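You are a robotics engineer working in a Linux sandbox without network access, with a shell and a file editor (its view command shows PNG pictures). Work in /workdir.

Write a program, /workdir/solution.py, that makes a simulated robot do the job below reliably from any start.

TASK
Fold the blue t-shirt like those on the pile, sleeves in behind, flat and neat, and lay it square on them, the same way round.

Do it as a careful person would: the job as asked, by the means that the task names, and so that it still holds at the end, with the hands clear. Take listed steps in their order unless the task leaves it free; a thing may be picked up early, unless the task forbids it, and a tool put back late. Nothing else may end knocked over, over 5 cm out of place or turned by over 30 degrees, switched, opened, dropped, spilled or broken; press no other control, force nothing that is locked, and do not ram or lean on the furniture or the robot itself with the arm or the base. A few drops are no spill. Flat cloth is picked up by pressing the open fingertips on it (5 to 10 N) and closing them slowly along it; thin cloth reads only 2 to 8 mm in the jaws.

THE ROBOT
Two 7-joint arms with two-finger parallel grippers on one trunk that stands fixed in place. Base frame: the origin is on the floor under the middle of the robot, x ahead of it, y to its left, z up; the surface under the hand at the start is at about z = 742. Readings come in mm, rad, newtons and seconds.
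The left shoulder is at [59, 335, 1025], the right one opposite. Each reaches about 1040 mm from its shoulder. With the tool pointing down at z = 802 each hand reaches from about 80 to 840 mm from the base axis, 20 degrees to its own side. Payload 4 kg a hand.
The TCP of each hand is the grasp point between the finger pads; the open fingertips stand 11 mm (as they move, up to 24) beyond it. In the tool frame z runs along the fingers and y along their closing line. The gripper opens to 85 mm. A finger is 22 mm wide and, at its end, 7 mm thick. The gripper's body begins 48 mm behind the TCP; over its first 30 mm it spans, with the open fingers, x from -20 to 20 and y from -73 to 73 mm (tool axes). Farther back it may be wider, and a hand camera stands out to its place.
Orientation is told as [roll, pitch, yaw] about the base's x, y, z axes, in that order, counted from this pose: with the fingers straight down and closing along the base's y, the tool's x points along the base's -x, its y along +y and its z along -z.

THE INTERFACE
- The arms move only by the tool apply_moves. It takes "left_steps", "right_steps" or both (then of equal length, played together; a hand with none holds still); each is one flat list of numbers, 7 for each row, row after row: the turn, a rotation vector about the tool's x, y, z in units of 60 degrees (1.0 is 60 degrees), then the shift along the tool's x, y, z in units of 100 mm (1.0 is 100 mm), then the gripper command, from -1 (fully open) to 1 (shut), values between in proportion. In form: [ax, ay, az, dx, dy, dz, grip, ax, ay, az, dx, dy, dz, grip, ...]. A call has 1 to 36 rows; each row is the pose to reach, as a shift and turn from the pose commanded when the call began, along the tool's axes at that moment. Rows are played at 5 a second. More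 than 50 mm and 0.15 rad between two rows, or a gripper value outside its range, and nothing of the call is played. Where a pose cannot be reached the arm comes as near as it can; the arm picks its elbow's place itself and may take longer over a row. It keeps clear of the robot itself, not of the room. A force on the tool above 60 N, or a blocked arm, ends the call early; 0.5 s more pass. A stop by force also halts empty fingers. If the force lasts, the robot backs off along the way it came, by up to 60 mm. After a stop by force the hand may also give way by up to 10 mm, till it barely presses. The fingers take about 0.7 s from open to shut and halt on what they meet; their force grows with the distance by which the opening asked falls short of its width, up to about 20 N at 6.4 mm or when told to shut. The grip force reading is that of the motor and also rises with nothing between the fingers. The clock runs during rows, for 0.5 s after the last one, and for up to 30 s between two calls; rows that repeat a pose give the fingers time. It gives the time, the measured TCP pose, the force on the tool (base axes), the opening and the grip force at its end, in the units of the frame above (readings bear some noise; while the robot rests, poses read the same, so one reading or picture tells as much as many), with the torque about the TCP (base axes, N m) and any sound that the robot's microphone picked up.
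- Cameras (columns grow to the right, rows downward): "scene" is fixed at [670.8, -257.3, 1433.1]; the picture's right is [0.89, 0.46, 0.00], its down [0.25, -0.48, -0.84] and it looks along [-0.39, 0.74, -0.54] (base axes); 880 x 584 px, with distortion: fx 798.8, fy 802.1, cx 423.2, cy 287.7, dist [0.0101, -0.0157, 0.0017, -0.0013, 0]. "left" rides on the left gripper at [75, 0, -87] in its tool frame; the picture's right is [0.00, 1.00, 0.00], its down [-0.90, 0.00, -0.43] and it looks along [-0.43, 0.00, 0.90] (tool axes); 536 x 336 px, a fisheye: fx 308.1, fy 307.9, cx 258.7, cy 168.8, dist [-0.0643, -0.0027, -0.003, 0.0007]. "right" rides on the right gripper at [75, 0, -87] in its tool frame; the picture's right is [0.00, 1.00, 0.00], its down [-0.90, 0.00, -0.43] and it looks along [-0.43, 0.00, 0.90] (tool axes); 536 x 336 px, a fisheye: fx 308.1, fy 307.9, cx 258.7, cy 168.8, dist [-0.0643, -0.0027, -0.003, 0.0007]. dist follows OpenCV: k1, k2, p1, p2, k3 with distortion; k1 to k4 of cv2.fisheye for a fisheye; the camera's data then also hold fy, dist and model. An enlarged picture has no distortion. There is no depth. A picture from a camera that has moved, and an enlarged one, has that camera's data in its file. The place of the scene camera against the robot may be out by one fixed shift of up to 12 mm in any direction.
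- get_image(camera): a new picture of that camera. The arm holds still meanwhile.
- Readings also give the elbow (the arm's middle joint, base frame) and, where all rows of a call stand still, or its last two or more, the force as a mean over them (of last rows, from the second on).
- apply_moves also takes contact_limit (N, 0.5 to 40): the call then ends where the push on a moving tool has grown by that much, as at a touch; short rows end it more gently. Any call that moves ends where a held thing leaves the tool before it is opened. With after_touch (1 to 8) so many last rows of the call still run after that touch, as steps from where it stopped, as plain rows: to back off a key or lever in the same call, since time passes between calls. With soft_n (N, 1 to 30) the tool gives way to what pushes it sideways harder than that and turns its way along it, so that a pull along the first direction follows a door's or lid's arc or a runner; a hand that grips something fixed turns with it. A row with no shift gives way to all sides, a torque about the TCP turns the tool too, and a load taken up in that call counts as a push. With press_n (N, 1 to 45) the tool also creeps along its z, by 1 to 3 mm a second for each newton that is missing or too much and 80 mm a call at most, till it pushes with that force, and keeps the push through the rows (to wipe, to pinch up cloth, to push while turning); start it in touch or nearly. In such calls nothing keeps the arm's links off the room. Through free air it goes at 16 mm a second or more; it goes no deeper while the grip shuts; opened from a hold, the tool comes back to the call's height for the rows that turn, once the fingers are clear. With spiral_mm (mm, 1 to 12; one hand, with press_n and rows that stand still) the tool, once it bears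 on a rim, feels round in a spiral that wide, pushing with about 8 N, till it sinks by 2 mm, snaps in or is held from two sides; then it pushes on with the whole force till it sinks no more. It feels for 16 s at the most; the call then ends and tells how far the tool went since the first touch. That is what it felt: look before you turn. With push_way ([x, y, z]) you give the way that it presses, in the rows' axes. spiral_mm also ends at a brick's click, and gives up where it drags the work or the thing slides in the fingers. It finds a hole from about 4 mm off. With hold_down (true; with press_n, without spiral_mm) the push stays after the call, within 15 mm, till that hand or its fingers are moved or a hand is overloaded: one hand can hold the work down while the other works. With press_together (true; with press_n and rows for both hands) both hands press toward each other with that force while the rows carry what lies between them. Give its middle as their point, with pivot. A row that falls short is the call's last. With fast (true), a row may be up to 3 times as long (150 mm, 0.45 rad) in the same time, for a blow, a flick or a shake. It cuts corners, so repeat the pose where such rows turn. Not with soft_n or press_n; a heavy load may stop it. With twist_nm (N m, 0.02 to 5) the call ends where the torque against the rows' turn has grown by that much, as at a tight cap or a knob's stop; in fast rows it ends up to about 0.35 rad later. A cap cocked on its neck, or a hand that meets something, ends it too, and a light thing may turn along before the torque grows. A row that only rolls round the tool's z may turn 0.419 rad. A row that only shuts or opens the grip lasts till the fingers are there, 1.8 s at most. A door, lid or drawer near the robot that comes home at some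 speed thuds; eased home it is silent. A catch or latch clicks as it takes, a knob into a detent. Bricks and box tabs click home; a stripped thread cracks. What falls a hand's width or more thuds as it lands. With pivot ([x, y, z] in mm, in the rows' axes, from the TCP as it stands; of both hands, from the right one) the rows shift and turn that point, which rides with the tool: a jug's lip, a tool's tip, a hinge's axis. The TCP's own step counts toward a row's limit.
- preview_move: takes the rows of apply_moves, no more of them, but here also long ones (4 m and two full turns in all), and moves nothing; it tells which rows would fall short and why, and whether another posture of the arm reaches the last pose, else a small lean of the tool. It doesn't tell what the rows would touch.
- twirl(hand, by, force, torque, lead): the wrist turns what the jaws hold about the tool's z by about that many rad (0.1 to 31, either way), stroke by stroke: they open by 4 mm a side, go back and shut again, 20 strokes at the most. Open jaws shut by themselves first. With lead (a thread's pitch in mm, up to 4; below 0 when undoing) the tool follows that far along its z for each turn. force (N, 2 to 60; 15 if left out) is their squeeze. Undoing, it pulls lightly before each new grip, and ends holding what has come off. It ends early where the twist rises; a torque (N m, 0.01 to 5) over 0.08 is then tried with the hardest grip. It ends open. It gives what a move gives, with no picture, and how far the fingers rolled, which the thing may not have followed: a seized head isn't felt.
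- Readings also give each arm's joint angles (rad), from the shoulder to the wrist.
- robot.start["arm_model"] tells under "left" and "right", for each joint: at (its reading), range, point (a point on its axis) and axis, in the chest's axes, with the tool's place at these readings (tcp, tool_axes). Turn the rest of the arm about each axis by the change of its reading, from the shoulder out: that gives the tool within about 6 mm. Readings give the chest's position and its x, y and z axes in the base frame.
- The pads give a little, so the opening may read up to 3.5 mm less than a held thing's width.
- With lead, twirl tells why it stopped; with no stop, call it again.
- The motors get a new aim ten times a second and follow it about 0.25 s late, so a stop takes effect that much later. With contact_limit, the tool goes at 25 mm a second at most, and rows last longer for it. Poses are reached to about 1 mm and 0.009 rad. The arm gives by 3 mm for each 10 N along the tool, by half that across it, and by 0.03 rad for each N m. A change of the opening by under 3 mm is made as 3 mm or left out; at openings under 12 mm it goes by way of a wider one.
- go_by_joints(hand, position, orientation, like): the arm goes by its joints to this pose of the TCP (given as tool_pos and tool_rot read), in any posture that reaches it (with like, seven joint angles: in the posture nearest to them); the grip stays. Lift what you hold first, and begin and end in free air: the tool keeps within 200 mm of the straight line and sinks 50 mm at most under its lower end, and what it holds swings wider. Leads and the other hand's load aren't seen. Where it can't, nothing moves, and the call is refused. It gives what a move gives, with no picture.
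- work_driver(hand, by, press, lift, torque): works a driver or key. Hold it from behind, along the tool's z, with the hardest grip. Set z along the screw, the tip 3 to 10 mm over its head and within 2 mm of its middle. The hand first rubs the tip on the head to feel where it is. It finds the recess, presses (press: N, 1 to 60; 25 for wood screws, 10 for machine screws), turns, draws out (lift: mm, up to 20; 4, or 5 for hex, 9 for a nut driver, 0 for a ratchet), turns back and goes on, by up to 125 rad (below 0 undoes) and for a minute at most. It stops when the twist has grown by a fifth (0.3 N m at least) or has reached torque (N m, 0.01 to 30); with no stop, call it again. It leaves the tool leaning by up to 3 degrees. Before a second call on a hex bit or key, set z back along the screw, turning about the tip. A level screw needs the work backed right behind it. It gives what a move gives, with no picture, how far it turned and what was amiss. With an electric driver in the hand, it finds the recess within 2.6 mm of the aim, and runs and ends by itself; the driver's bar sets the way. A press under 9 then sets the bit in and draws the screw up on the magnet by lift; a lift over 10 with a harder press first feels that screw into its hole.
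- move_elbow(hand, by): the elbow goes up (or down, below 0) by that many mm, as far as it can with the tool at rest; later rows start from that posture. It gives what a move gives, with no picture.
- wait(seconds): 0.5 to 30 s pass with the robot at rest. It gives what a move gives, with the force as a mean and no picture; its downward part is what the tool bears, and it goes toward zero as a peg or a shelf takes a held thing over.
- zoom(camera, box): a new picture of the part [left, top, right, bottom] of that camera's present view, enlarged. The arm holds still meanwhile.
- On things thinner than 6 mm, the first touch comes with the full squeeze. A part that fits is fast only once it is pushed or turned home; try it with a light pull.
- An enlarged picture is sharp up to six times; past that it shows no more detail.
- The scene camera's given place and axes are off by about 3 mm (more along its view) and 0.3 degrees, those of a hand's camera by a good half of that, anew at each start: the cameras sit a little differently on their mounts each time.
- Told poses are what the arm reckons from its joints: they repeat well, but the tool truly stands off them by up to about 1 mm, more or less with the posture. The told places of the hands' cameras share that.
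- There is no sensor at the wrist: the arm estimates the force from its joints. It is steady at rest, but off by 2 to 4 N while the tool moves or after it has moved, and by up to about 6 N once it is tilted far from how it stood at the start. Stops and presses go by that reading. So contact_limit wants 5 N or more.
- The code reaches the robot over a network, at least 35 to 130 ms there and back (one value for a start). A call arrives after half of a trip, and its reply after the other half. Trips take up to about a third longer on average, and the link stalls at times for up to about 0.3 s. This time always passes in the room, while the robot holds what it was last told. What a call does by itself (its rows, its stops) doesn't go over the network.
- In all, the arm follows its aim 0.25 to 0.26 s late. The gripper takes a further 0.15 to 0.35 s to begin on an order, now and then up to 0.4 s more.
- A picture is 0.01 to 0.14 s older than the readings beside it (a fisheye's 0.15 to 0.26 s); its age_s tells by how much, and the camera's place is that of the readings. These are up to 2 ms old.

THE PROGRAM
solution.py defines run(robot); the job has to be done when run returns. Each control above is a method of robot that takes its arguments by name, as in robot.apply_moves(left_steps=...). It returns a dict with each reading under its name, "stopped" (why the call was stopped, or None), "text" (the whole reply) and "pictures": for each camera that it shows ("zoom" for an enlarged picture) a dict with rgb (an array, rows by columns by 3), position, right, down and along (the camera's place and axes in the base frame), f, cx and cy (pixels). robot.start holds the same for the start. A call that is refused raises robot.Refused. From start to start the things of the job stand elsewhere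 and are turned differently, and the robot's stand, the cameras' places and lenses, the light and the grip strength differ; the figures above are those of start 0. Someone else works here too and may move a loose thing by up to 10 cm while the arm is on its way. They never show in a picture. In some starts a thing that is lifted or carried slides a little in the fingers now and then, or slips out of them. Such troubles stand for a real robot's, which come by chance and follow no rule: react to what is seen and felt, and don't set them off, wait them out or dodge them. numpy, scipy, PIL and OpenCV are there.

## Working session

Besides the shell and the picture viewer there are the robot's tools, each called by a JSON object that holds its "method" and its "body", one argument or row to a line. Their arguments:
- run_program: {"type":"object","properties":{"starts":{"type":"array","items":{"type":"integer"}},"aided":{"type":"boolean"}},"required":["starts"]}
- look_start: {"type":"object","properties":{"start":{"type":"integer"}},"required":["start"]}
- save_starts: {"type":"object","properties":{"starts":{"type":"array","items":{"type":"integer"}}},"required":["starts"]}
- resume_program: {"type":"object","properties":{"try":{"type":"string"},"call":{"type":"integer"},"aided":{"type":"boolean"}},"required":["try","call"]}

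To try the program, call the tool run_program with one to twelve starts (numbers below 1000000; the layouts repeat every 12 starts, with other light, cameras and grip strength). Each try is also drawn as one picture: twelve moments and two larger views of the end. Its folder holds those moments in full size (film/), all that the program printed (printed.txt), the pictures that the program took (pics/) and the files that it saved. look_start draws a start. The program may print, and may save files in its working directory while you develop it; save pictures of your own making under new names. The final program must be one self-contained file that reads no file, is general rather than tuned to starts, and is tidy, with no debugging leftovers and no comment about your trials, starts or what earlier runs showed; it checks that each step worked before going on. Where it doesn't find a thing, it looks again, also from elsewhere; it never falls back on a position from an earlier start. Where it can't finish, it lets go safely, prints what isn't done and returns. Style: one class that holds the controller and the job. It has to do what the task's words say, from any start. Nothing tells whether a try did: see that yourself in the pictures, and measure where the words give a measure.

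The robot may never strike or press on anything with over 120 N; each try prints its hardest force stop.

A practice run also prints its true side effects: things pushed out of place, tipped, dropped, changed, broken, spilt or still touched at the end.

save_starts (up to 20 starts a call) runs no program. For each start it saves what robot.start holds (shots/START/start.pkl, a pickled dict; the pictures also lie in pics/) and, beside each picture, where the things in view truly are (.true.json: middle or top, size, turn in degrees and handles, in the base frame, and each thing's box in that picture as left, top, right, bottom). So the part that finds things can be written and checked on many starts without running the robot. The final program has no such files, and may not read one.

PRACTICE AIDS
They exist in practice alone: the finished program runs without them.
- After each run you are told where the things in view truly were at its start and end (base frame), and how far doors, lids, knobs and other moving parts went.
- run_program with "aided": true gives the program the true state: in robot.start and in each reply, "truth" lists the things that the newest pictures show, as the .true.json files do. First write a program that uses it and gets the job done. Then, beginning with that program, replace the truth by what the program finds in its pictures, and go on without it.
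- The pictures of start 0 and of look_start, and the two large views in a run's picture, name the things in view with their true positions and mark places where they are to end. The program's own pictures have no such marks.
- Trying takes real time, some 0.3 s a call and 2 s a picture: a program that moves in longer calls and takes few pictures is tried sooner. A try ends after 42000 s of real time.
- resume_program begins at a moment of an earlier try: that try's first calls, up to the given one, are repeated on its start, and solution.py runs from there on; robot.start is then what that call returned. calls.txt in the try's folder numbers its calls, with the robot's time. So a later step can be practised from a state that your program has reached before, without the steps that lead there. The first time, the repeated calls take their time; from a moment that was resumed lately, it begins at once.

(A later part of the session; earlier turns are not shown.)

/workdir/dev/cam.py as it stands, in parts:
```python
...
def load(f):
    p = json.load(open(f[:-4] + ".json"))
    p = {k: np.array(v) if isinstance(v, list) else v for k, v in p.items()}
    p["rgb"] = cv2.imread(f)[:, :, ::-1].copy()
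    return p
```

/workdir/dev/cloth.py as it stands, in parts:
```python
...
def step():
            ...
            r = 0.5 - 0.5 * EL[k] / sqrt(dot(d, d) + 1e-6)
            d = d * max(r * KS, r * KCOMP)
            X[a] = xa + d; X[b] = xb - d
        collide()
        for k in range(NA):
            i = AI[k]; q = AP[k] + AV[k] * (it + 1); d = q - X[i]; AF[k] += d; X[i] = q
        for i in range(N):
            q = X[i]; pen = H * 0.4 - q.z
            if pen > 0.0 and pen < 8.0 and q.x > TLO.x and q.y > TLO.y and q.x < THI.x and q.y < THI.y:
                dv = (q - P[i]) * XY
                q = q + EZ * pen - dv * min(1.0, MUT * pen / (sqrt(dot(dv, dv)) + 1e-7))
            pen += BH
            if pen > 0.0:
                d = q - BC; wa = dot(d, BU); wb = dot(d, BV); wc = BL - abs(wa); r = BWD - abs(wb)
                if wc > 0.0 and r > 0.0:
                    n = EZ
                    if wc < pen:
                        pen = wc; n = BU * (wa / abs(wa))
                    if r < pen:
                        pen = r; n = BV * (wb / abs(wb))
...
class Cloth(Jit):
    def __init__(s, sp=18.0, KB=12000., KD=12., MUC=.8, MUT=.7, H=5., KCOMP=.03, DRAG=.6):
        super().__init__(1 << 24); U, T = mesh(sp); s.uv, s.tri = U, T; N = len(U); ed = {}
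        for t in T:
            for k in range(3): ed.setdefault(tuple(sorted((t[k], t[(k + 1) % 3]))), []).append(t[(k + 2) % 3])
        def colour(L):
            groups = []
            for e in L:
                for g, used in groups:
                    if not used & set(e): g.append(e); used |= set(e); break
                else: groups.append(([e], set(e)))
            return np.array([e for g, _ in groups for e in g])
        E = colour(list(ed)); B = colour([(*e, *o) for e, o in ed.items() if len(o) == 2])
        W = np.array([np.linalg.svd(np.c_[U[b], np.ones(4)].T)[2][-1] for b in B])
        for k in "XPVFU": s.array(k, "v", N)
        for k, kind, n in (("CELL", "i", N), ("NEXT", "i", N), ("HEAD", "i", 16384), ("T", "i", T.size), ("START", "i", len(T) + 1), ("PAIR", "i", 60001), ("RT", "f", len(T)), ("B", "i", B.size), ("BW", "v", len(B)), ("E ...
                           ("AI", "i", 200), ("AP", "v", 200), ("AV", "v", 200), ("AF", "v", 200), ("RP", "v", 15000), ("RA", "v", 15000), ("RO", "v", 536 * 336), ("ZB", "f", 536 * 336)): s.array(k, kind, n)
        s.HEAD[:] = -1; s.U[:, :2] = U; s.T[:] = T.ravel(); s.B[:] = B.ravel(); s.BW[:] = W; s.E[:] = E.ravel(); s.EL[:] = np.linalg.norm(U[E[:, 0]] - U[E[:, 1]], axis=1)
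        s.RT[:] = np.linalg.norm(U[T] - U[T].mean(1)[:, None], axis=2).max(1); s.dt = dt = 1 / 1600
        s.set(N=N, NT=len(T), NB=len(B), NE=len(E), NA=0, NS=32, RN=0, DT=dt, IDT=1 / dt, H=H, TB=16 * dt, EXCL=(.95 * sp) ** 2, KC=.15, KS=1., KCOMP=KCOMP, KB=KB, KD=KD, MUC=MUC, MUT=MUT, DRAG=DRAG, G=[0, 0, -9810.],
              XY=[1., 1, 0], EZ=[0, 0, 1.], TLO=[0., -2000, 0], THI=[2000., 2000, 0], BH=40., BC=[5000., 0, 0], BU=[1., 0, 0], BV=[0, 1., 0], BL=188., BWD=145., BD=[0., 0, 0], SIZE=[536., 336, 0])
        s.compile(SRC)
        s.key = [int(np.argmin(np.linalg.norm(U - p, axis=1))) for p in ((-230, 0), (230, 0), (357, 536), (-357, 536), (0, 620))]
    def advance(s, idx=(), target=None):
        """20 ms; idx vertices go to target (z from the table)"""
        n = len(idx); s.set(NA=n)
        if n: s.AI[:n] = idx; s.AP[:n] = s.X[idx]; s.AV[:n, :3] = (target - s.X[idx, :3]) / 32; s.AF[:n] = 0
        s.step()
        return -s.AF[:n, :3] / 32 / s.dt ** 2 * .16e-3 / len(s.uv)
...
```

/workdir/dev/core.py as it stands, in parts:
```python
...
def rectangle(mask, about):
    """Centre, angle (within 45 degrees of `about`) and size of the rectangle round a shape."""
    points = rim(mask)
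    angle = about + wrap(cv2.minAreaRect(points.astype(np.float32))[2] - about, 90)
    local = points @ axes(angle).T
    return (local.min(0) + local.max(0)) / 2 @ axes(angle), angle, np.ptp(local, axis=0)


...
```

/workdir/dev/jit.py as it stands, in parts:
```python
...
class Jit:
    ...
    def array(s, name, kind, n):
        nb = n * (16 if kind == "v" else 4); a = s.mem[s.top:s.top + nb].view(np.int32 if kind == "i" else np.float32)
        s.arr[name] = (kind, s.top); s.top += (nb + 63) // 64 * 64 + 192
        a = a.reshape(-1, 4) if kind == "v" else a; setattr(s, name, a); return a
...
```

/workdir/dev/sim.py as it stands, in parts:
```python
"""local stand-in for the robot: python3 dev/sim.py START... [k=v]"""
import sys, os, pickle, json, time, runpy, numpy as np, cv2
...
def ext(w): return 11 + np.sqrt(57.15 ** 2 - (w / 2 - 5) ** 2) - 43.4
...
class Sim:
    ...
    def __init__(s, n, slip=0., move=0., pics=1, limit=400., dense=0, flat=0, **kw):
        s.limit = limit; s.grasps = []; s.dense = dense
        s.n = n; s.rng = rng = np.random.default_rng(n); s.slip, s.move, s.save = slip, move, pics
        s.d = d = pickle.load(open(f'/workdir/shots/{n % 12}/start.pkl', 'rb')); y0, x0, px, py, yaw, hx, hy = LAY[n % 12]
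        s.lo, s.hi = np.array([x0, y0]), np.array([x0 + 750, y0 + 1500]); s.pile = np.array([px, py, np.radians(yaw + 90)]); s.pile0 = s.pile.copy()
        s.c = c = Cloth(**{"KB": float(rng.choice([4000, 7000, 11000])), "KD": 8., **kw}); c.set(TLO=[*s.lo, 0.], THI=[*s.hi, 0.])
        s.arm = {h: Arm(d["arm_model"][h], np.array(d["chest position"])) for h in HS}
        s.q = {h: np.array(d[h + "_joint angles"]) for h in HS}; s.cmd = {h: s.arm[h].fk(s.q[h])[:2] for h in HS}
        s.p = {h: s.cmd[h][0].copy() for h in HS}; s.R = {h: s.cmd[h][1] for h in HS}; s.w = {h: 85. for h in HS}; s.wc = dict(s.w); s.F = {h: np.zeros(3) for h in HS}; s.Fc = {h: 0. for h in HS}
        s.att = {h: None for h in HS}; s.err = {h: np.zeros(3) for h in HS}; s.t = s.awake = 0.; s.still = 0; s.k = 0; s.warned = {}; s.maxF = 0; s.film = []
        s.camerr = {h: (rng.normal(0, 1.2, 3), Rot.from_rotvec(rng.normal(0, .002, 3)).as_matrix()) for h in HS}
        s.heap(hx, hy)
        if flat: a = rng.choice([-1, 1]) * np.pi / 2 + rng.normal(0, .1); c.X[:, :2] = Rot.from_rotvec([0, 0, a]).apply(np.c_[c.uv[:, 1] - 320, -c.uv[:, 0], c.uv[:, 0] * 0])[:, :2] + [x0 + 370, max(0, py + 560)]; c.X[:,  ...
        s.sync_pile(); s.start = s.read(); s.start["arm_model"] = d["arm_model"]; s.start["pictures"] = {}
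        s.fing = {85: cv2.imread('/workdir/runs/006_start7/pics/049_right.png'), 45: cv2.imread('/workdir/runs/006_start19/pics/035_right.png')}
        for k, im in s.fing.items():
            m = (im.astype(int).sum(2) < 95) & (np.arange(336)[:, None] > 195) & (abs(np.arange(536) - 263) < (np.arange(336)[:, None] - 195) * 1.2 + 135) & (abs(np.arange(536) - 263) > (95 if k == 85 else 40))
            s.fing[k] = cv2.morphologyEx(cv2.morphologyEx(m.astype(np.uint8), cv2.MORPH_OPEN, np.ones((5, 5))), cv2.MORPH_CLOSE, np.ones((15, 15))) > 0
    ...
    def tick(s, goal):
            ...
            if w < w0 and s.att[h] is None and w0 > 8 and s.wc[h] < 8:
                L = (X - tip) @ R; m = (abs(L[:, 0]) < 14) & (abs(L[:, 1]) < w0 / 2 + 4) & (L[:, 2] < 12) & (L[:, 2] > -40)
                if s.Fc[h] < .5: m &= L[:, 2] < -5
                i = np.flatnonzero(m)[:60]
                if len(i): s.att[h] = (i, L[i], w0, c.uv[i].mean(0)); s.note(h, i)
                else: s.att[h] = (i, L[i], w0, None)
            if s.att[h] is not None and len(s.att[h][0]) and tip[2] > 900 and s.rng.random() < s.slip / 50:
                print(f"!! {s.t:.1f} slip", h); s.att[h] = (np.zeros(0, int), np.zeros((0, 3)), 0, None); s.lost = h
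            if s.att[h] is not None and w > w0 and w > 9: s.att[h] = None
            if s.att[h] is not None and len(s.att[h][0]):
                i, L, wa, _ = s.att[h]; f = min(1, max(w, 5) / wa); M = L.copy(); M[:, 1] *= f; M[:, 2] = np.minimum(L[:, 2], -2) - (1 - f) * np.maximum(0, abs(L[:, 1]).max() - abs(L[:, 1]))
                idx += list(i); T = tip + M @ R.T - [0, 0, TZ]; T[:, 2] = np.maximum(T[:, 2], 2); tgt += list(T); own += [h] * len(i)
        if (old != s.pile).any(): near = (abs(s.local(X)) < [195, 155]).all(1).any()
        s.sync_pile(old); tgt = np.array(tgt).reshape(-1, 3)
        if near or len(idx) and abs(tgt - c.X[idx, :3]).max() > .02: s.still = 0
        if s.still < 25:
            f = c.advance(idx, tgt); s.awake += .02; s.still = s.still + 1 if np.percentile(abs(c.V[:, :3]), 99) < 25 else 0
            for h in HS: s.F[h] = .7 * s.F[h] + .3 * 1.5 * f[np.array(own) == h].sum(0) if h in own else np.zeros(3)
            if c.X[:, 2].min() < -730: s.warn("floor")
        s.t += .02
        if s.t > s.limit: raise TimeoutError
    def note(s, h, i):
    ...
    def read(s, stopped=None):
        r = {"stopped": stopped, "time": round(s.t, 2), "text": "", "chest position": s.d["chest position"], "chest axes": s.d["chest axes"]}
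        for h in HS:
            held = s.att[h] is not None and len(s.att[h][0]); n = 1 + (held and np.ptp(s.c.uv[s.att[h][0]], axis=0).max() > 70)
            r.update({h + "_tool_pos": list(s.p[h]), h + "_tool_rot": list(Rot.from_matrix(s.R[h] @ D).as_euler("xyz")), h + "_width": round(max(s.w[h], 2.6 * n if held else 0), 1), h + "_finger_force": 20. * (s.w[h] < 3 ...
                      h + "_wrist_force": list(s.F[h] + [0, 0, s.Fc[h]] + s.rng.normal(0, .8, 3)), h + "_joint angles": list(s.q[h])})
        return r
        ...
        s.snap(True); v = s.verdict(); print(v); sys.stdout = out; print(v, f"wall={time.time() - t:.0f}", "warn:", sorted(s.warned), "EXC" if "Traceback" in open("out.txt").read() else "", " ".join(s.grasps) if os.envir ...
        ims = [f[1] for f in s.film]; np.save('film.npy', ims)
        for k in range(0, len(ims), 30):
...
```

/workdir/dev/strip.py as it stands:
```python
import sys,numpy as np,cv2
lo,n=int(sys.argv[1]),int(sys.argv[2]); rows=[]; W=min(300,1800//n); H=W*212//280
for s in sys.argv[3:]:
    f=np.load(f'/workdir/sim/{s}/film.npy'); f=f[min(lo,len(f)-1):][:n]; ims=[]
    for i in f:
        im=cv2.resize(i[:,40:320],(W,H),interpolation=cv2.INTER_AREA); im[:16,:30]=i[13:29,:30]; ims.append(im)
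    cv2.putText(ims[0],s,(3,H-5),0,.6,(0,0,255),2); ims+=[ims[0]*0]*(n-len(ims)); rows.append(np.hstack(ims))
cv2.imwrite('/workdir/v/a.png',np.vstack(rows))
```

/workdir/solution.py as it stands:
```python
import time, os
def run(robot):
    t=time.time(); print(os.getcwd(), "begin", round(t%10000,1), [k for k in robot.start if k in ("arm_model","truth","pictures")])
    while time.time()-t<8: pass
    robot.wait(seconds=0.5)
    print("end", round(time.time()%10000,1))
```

View /workdir/v/a.png

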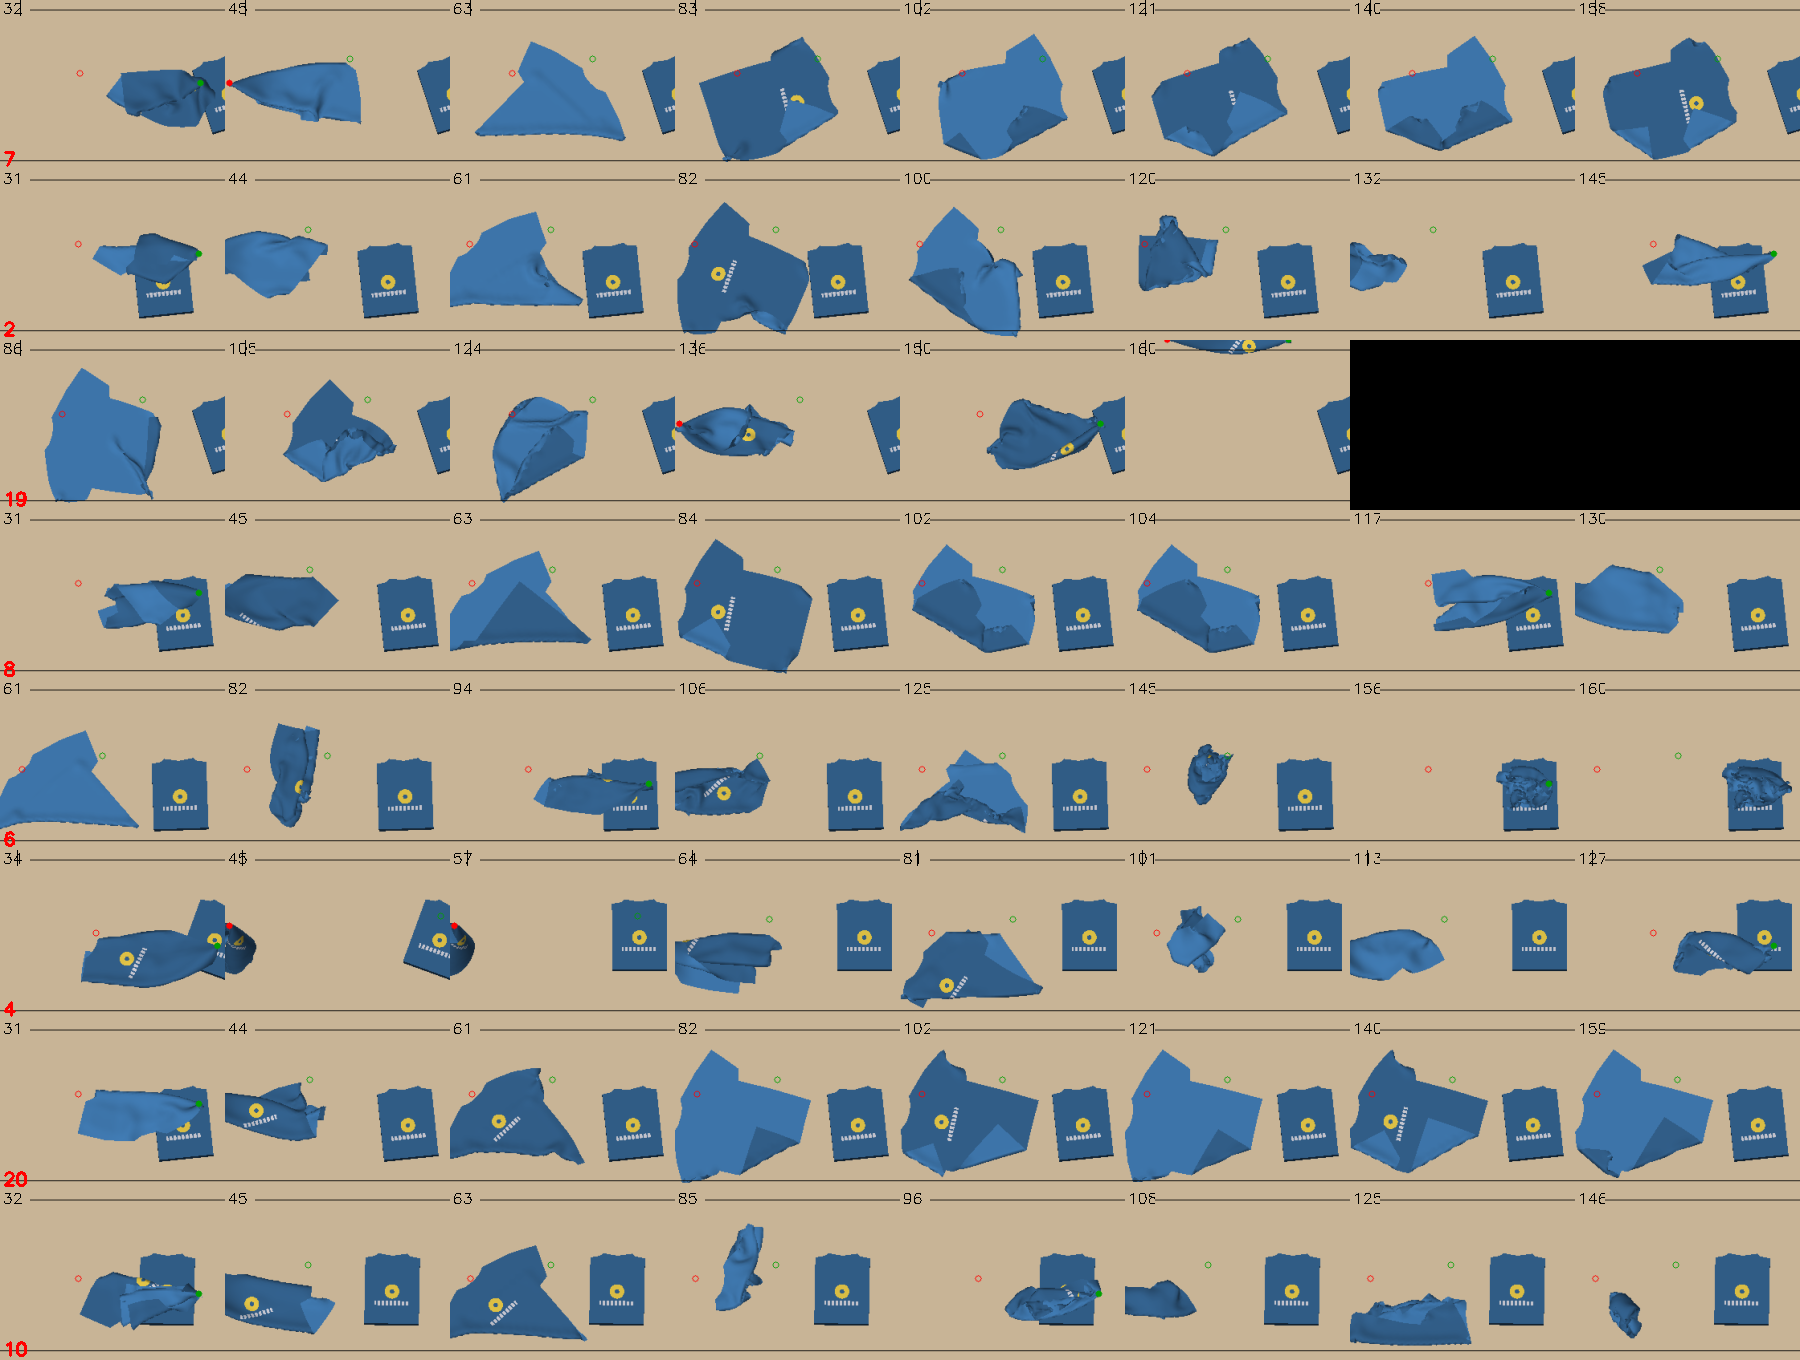

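```bash
cd /workdir; python3 - <<'E'
s=open('dev/sim.py').read()
s=s.replace("        s.t += .02\n","        s.t += .02; s.n_t = getattr(s, 'n_t', 0) + 1\n        if s.rec and s.n_t % 10 == 0: s.track.append((s.t, c.X[:, :3].astype(np.float16), [s.p[h] + ext(s.w[h]) * s.R[h][:, 2] - [0, 0, TZ] for h in HS], [s.w[h] for h in HS], s.pile.copy()))\n")
s=s.replace("s.limit = limit;","s.limit = limit; s.rec = 1; s.track = [];")
s=s.replace("ims = [f[1] for f in s.film];","pickle.dump((s.track, s.c.tri, s.c.uv, s.lo, s.hi), open('track.pkl', 'wb')); ims = [f[1] for f in s.film];")
open('dev/sim.py','w').write(s)
E
cat > dev/tv.py <<'E'
"""tv.py START T0 T1 N : top + side views of a local run -> v/a.png"""
import sys,pickle,numpy as np,cv2
tr,T,uv,lo,hi=pickle.load(open(f'/workdir/sim/{sys.argv[1]}/track.pkl','rb')); t0,t1,n=map(float,sys.argv[2:5]); ts=np.array([r[0] for r in tr]); cols=[]
yc=np.mean(tr[np.argmin(abs(ts-t1))][1][:,1].astype(float))
for t in np.linspace(t0,t1,int(n)):
    t,X,H,W,pile=tr[np.argmin(abs(ts-t))]; X=X.astype(float); N=np.cross(X[T[:,1]]-X[T[:,0]],X[T[:,2]]-X[T[:,0]]); N/=np.linalg.norm(N,axis=1)[:,None]+1e-9; ims=[]
    for f,k,sg in ((lambda P:np.stack([150-(P[...,1]-yc)/3.6,290-P[...,0]/3.6],-1),2,1),(lambda P:np.stack([P[...,0]/3.6,215-P[...,2]/3.6],-1),1,-1)):
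        im=np.full((270 if k==2 else 225,300,3),225,np.uint8); Q=f(X)
        cv2.rectangle(im,*(tuple(f(np.array([*p,0])).astype(int).tolist()) for p in (lo,hi)),(0,0,0))
        for i in np.argsort(sg*X[T,k].mean(1)):
            b=.45+.55*abs(N[i]@[-.3,-.4,.86]); cv2.fillConvexPoly(im,(Q[T[i]]*8).astype(np.int32),tuple(float(b*c) for c in ((200,110,50) if N[i,k]*sg>0 else (120,200,120))),8,3)
        for h,w,c in zip(H,W,((0,0,255),(0,120,0))): cv2.circle(im,tuple(f(h).astype(int).tolist()),4,c,-1 if w<9 else 1)
        ims.append(im)
    cv2.putText(ims[0],f"{t:.1f}",(2,14),0,.5,(0,0,0)); cols.append(np.vstack(ims))
cols+=[cols[0]*0]*(-len(cols)%6); cv2.imwrite('/workdir/v/a.png',np.vstack([np.hstack(cols[i:i+6]) for i in range(0,len(cols),6)]))
E
G=1 ./loc "20 6" limit=104; grep -A12 "t=82" sim/20/log.txt | cut -c1-150 | tail -12;  python3 dev/tv.py 20 90 101 12
```

```text
RESULT 6 bad t=104 awake=60 over(near,far,right,left)=[-115, -61, -545, 476] neck=[-55, 538] up=0.31 top=621 pile=0/0 maxF=12 KB=7000 wall=26 warn: []  r:-217,124 l:s+ r:h- l:s- r:h- r:-227,584 l:h+
RESULT 20 bad t=104 awake=90 over(near,far,right,left)=[1, 255, -347, 764] neck=[141, 853] up=1.00 top=23 pile=0/0 maxF=13 KB=11000 wall=32 warn: []  r:316,483 l:s- r:h+ l:s+ r:h+ l:s- r:h-
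[26 t=82.0] fit [368, -70] 77.89 0.86
[26 t=82.0] > pinch {'l': [817, 377, 743, 10, 8, 1], 'r': [571, -98, 742, -60, 0, 0]}
[27 t=85.2]   mv l[817, 377, 743, 10, 8, 1, 40] F1,4 w40.0 r[571, -98, 741, -60, 0, 0, 40] F0,5 w40.0  
[27 t=86.0]   mv l[817, 377, 741, 10, 8, 1, 40] F-1,8 w40.0  
[28 t=88.4]   mv l[817, 377, 751, 10, 8, 1, 0] F-2,-0 w2.6 r[571, -98, 751, -60, 0, 0, 0] F1,-1 w2.6  
[28 t=88.4] > lay_out 536.19 690 230
[29 t=92.1]   mv l[885, 518, 1457, 37, 0, 0, 0] F-1,-2 w2.6 r[885, -18, 1457, -33, 0, 0, 0] F2,-0 w2.6  
[29 t=97.0]   mv l[170, 518, 752, 37, 0, 0, 0] F-0,-1 w2.6 r[169, -18, 752, -33, 0, 0, 0] F1,2 w2.6  
[31 t=101.5]   mv l[478, 450, 1270, 0, 17, 0, 85] F0,-1 w85.0 r[538, 50, 1330, 0, 31, 0, 85] F-1,1 w85.0  
[31 t=101.5] see 5 area 258 ring 3500
[31 t=101.5] fit [360, -78] 76.63 0.81
[31 t=101.5] > pinch {'l': [817, 350, 743, -14, 8, -2], 'r': [570, -111, 742, -57, 0, 0]}
```

View /workdir/v/a.png

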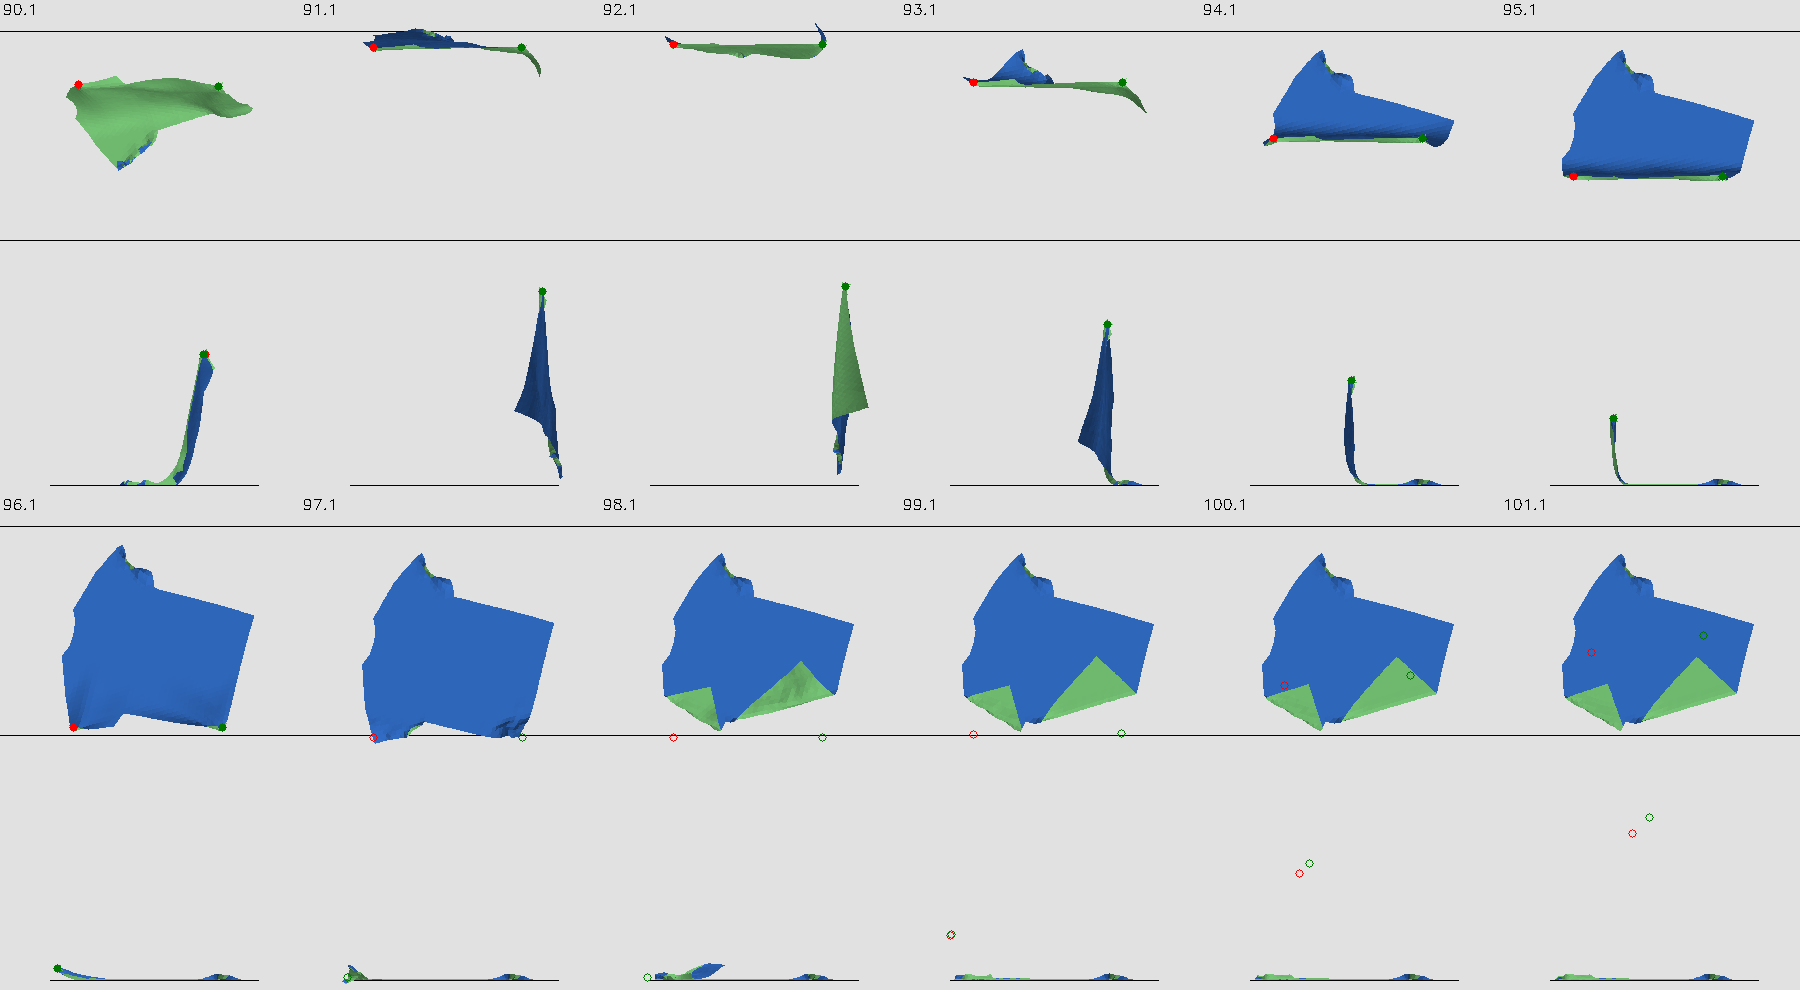

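```bash
cd /workdir; python3 - <<'E'
s=open('dev/sim.py').read()
s=s.replace("if s.att[h] is not None and w > w0 and w > 9: s.att[h] = None","if s.att[h] is not None and w > w0 and w > 9: s.att[h] = None; s.calm = 20; s.still = 0")
s=s.replace("            f = c.advance(idx, tgt);","            s.calm = getattr(s, 'calm', 0) - 1; c.set(DRAG=120. if s.calm > 0 else .8)\n            f = c.advance(idx, tgt);")
open('dev/sim.py','w').write(s)
E
grep -A22 "t=61" sim/6/log.txt | cut -c1-170 | tail -22
```

```text
[15 t=61.1] fit [242, -2] 46.23 0.75
[15 t=61.1] > pinch {'l': [860, 140, 745, -23, 19, -8], 'r': [404, -124, 742, 80, 0, 0]}
[15 t=64.5]   mv l[860, 140, 745, -23, 19, -8, 40] F0,6 w40.0 r[404, -124, 741, 80, 0, 0, 40] F-1,2 w40.0  
[15 t=65.3]   mv r[404, -124, 739, 80, 0, 0, 40] F-0,9 w40.0  
[16 t=67.8]   mv l[860, 140, 755, -23, 19, -8, 0] F1,0 w2.6 r[404, -124, 749, 80, 0, 0, 0] F0,-0 w2.6  
[16 t=67.8] > lay_out 527.28 690 355.0
[17 t=72.3]   mv l[892, 513, 1457, 36, 0, 0, 0] F-1,-1 w2.6 r[892, -13, 1457, 140, 0, 0, 0] F2,-0 w2.6  
[18 t=77.1]   mv l[177, 513, 752, 36, 0, 0, 0] F0,0 w2.6 r[177, -13, 752, 140, 0, 0, 0] F-1,-1 w2.6  
[19 t=82.3]   mv l[552, 450, 1270, 0, 17, 0, 85] F-0,-0 w85.0 r[612, 50, 1330, 0, 31, 0, 85] F-0,0 w85.0  
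[19 t=82.3] see 4 area 91 ring 3525
[19 t=82.3] fit [772, 745] -112.9 0.27
[19 t=82.3] > shake_out mask
[19 t=82.3] > pinch {'r': [405, 242, 742, -9, 0, 0]}
[19 t=85.5]   mv r[405, 242, 741, -9, 0, 0, 40] F0,7 w40.0  
[20 t=87.9]   mv r[405, 242, 751, -9, 0, 0, 0] F-2,-1 w2.6  
[20 t=87.9] > take_lowest right 420
[23 t=93.9]   mv l[552, 170, 1270, 0, 17, 0, 85] F-0,1 w85.0 r[568, -430, 892, -9, 0, 0, 0] F1,-0 w2.6  
[23 t=93.9] > pinch {'l': [536, 127, 742, -72, 0, 0]}
[23 t=96.6]   mv l[536, 127, 741, -72, 0, 0, 40] F-0,4 w40.0  
[24 t=99.0]   mv l[536, 127, 751, -72, 0, 0, 0] F0,0 w2.6  
[24 t=100.4]   mv r[568, -430, 942, -9, 0, 0, 85] F-1,-0 w85.0  
[24 t=100.4] > take_lowest left 80
```

```bash
cd /workdir; python3 dev/tv.py 6 66 80 12
```

```text
(no output)
```

View /workdir/v/a.png

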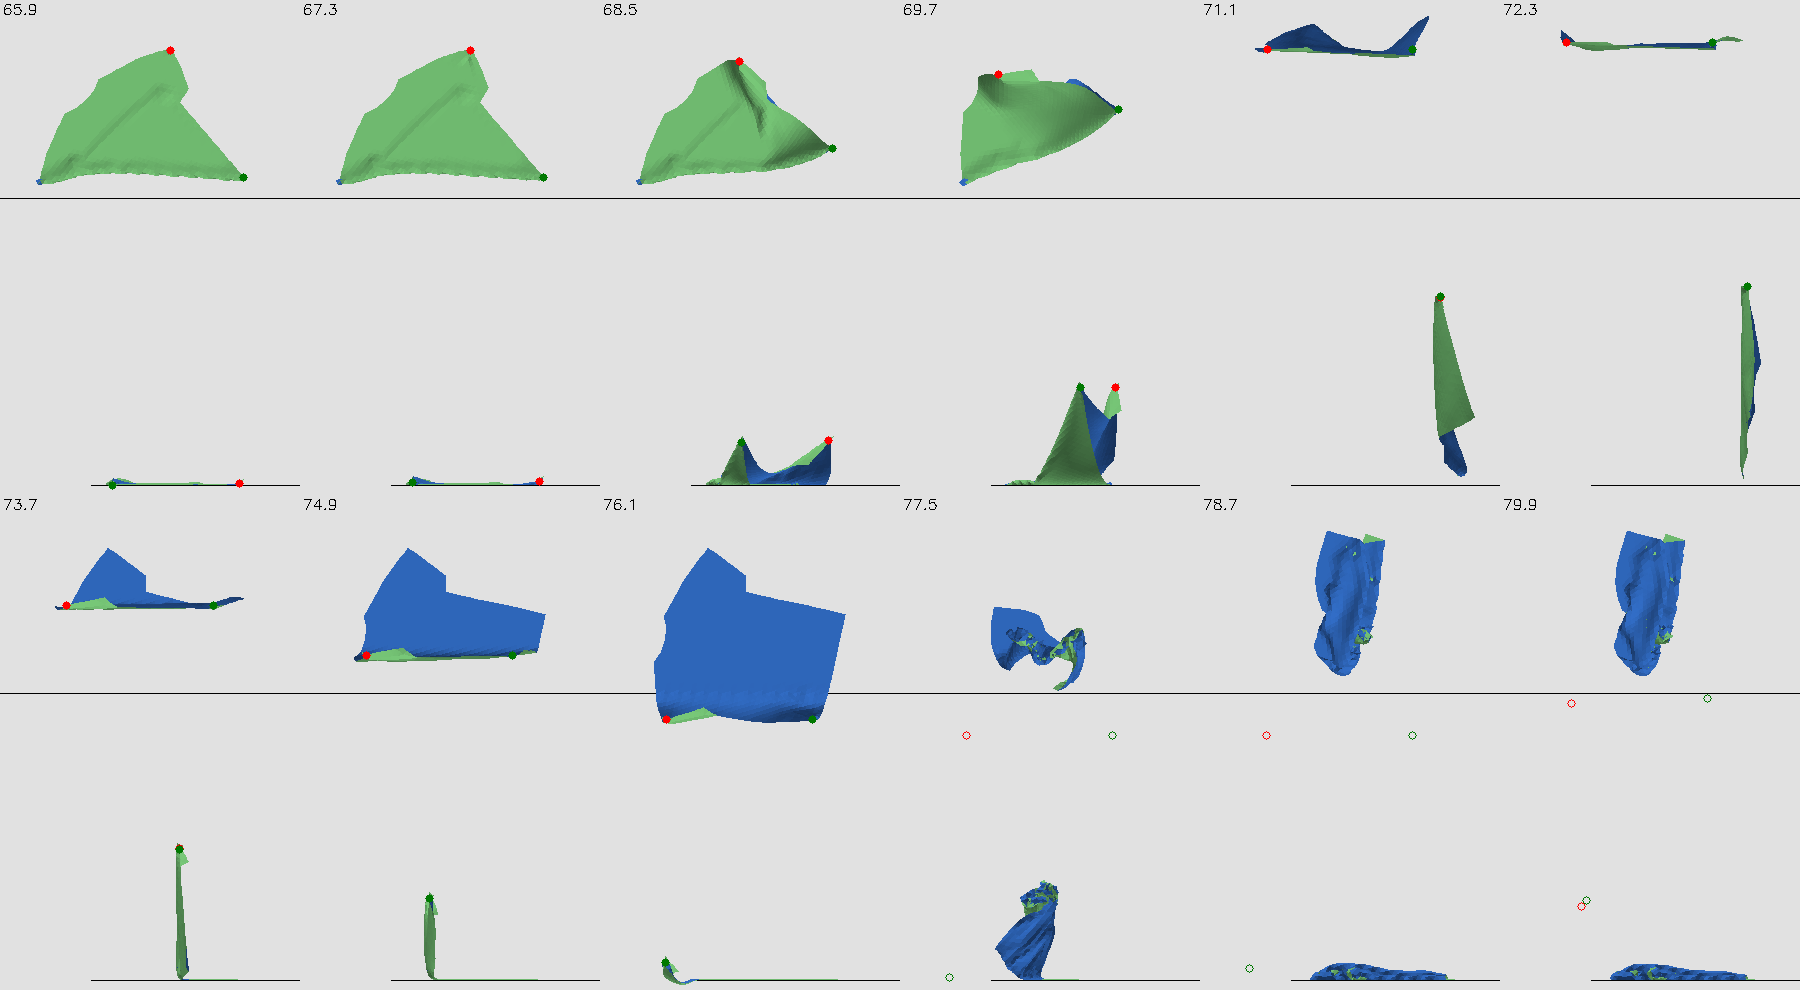

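```bash
cd /workdir; python3 - <<'E'
s=open('dev/cloth.py').read()
old=s[s.index("            if pen > 0.0 and pen < 8.0 and q.x > TLO.x"):s.index("            pen += BH")]
new='''            if pen > 0.0 and pen < 40.0 and q.x > TLO.x and q.y > TLO.y and q.x < THI.x and q.y < THI.y:
                n = EZ; l = pen
                if q.x - TLO.x < l:
                    l = q.x - TLO.x; n = EX * -1.0
                if q.y - TLO.y < l:
                    l = q.y - TLO.y; n = EY * -1.0
                if THI.y - q.y < l:
                    l = THI.y - q.y; n = EY
                if THI.x - q.x < l:
                    l = THI.x - q.x; n = EX
                l = min(l, 0.6); dv = q - P[i]; dv = dv - n * dot(dv, n)
                q = q + n * l - dv * min(1.0, MUT * l / (sqrt(dot(dv, dv)) + 1e-7))
'''
s=s.replace(old,new).replace("EZ=[0, 0, 1.],","EZ=[0, 0, 1.], EX=[1., 0, 0], EY=[0, 1., 0],")
open('dev/cloth.py','w').write(s)
s=open('dev/sim.py').read()
s=s.replace("rng.choice([4000, 7000, 11000])","rng.choice([2000, 4000, 7000])")
open('dev/sim.py','w').write(s)
E
time G=1 STOP=tuck_near_side ./loc "2 7 8 19 4 6 10 16 18 20" limit=160
```

```text
RESULT 2 bad t=123 awake=69 over(near,far,right,left)=[49, 284, -283, 664] neck=[162, 748] up=1.00 top=30 pile=0/0 maxF=14 KB=7000 wall=25 warn: []  r:-188,218 l:s+&86,631 r:h- l:h+ r:h- l:s+ r:h+ l:s- r:h-
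RESULT 7 bad t=160 awake=95 over(near,far,right,left)=[-612, 396, -375, 550] neck=[477, 321] up=0.51 top=684 pile=0/0 maxF=15 KB=7000 wall=37 warn: ['arms close']  r:-146,498&-117,514 l:h+ r:-202,603&s- l:h+ r:h- l:-123,619 r:-218,53 r:-116,624&-145,605 l:h+ r:s- l:h+ r:h-
RESULT 8 bad t=160 awake=92 over(near,far,right,left)=[-37, 219, -369, 847] neck=[163, 383] up=0.00 top=32 pile=0/0 maxF=16 KB=7000 wall=36 warn: []  r:-224,344&-279,403 l:h+ r:s- l:h+ r:s- l:h+ l:h+ r:s- l:h+
RESULT 19 bad t=160 awake=91 over(near,far,right,left)=[-600, 436, -364, 583] neck=[441, 239] up=0.56 top=700 pile=0/0 maxF=25 KB=4000 wall=37 warn: ['arms close']  r:138,8&194,174 l:s- r:h+ l:273,567&h- r:h+&226,68 l:-237,577 r:280,563&h- r:-254,576&-294,555 l:h+&230,62 r:s- l:168,13&210,46 r:269,558
RESULT 6 bad t=90 awake=46 over(near,far,right,left)=[217, -76, -567, 604] neck=[-371, 563] up=0.96 top=-694 pile=0/0 maxF=14 KB=4000 wall=22 warn: ['floor']  r:-224,114 l:251,568 r:h-&-132,0 l:s-&-278,482 r:-182,7
RESULT 4 bad t=160 awake=97 over(near,far,right,left)=[1, 50, -327, 720] neck=[-91, 820] up=0.00 top=307 pile=132/20 maxF=15 KB=7000 wall=40 warn: []  r:h+ l:s- r:h+ l:230,595&h- r:h+ l:s- r:h+ l:s- l:s+ r:h+&222,66
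RESULT 16 bad t=86 awake=5 over(near,far,right,left)=[217, -295, -345, 330] neck=[-253, 284] up=0.56 top=69 pile=0/0 maxF=11 KB=4000 wall=8 warn: []  
RESULT 18 bad t=70 awake=30 over(near,far,right,left)=[3, 192, -429, 816] neck=[165, 381] up=0.99 top=40 pile=0/0 maxF=13 KB=7000 wall=17 warn: []  r:-49,612 l:-75,12 r:s+
RESULT 10 bad t=129 awake=83 over(near,far,right,left)=[114, -42, -391, 641] neck=[-197, 771] up=0.06 top=50 pile=0/0 maxF=20 KB=7000 wall=37 warn: [] EXC r:215,119 l:s- r:h+ l:s+ r:h+ l:s- r:86,71&90,109 l:87,623
RESULT 20 bad t=103 awake=57 over(near,far,right,left)=[88, 259, -321, 756] neck=[147, 828] up=1.00 top=7 pile=0/0 maxF=14 KB=7000 wall=22 warn: []  r:325,493 l:s- r:h+ l:s+ r:h+ l:s- r:h-
real	2m30.418s
user	4m36.470s
sys	0m4.520s
```

```bash
cd /workdir; python3 dev/strip.py 4 8 2 7 8 19 6 4 18 10; for i in 7 8 19 6 4 16 10; do echo "== $i"; grep -E "fit|TROUBLE in (move|pinch|push|take)" sim/$i/log.txt | cut -c1-90 | tr '\n' ' '; echo; done; tail -8 sim/10/out.txt
```

```text
== 7
[3 t=21.1] fit [15, 291] -21.43 0.34 [14 t=64.2] fit [77, 277] -34.86 0.54 [19 t=84.8] fit [550, 406] -105.25 0.46 [24 t=105.4] fit [449, -243] 91.81 0.39 [35 t=150.1] fit [481, 260] -125.38 0.53 
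== 8
[2 t=19.1] fit [533, 717] -119.73 0.17 [13 t=61.9] fit [165, 517] -47.8 0.65 [14 t=61.9] TROUBLE in pinch the cloth is out of reach [14 t=63.3] fit [166, 518] -48.08 0.65 [24 t=109.9] fit [127, 511] -44.74 0.68 [24 t=109.9] TROUBLE in pinch the cloth is out of reach [25 t=111.3] fit [127, 511] -44.79 0.68 [35 t=156.7] fit [165, 504] -47.6 0.69 [35 t=156.7] TROUBLE in pinch the cloth is out of reach [35 t=158.1] fit [165, 503] -47.39 0.69 
== 19
[3 t=21.1] fit [904, -256] 129.42 0.14 [13 t=65.5] fit [79, -158] 31.55 0.53 [17 t=85.7] fit [527, -282] 112.47 0.44 [22 t=106.5] fit [579, -27] 174.37 0.65 [34 t=150.9] fit [89, 328] -50.13 0.49 
== 6
[3 t=20.0] fit [948, 549] -154.08 0.16 [16 t=62.4] fit [230, -34] 57.46 0.69 
== 4
[3 t=21.3] fit [446, 370] -64.28 0.21 [19 t=81.6] fit [64, -41] 30.3 0.53 [25 t=101.8] fit [84, 153] 67.69 0.61 [37 t=145.7] fit [124, -43] 41.27 0.79 
== 16
[3 t=21.3] fit [950, 129] -128.47 0.16 [3 t=28.1] TROUBLE in pinch a pinch came up empty [4 t=34.3] fit [556, -647] 74.27 0.15 [4 t=41.1] TROUBLE in pinch a pinch came up empty [5 t=47.3] fit [957, 113] -130.41 0.16 [5 t=54.1] TROUBLE in pinch a pinch came up empty [6 t=60.3] fit [549, -648] 73.49 0.16 [6 t=67.1] TROUBLE in pinch a pinch came up empty [7 t=73.3] fit [549, -649] 73.45 0.16 [7 t=80.1] TROUBLE in pinch a pinch came up empty 
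== 10
[3 t=20.3] fit [779, 620] -126.79 0.24 [16 t=64.1] fit [226, 15] 44.79 0.8 [21 t=85.4] fit [86, 701] -75.58 0.67 [36 t=128.0] fit [962, 188] 165.52 0.44 [36 t=128.0] TROUBLE in pinch the cloth is out of reach [37 t=129.4] fit [332, -97] 79.83 0.73 
  File "/tmp/prog2568.py", line 565, in fold_line
    return [hem + np.array([d, offset]) @ axes(angle) for d in (along.min() + inset, along.max() - inset)]
                                                                ~~~~~~~~~^^
    return umr_minimum(a, axis, None, out, keepdims, initial, where)
ValueError: zero-size array to reduction operation minimum which has no identity

RESULT 10 bad t=129 awake=83 over(near,far,right,left)=[114, -42, -391, 641] neck=[-197, 771] up=0.06 top=50 pile=0/0 maxF=20 KB=7000
```

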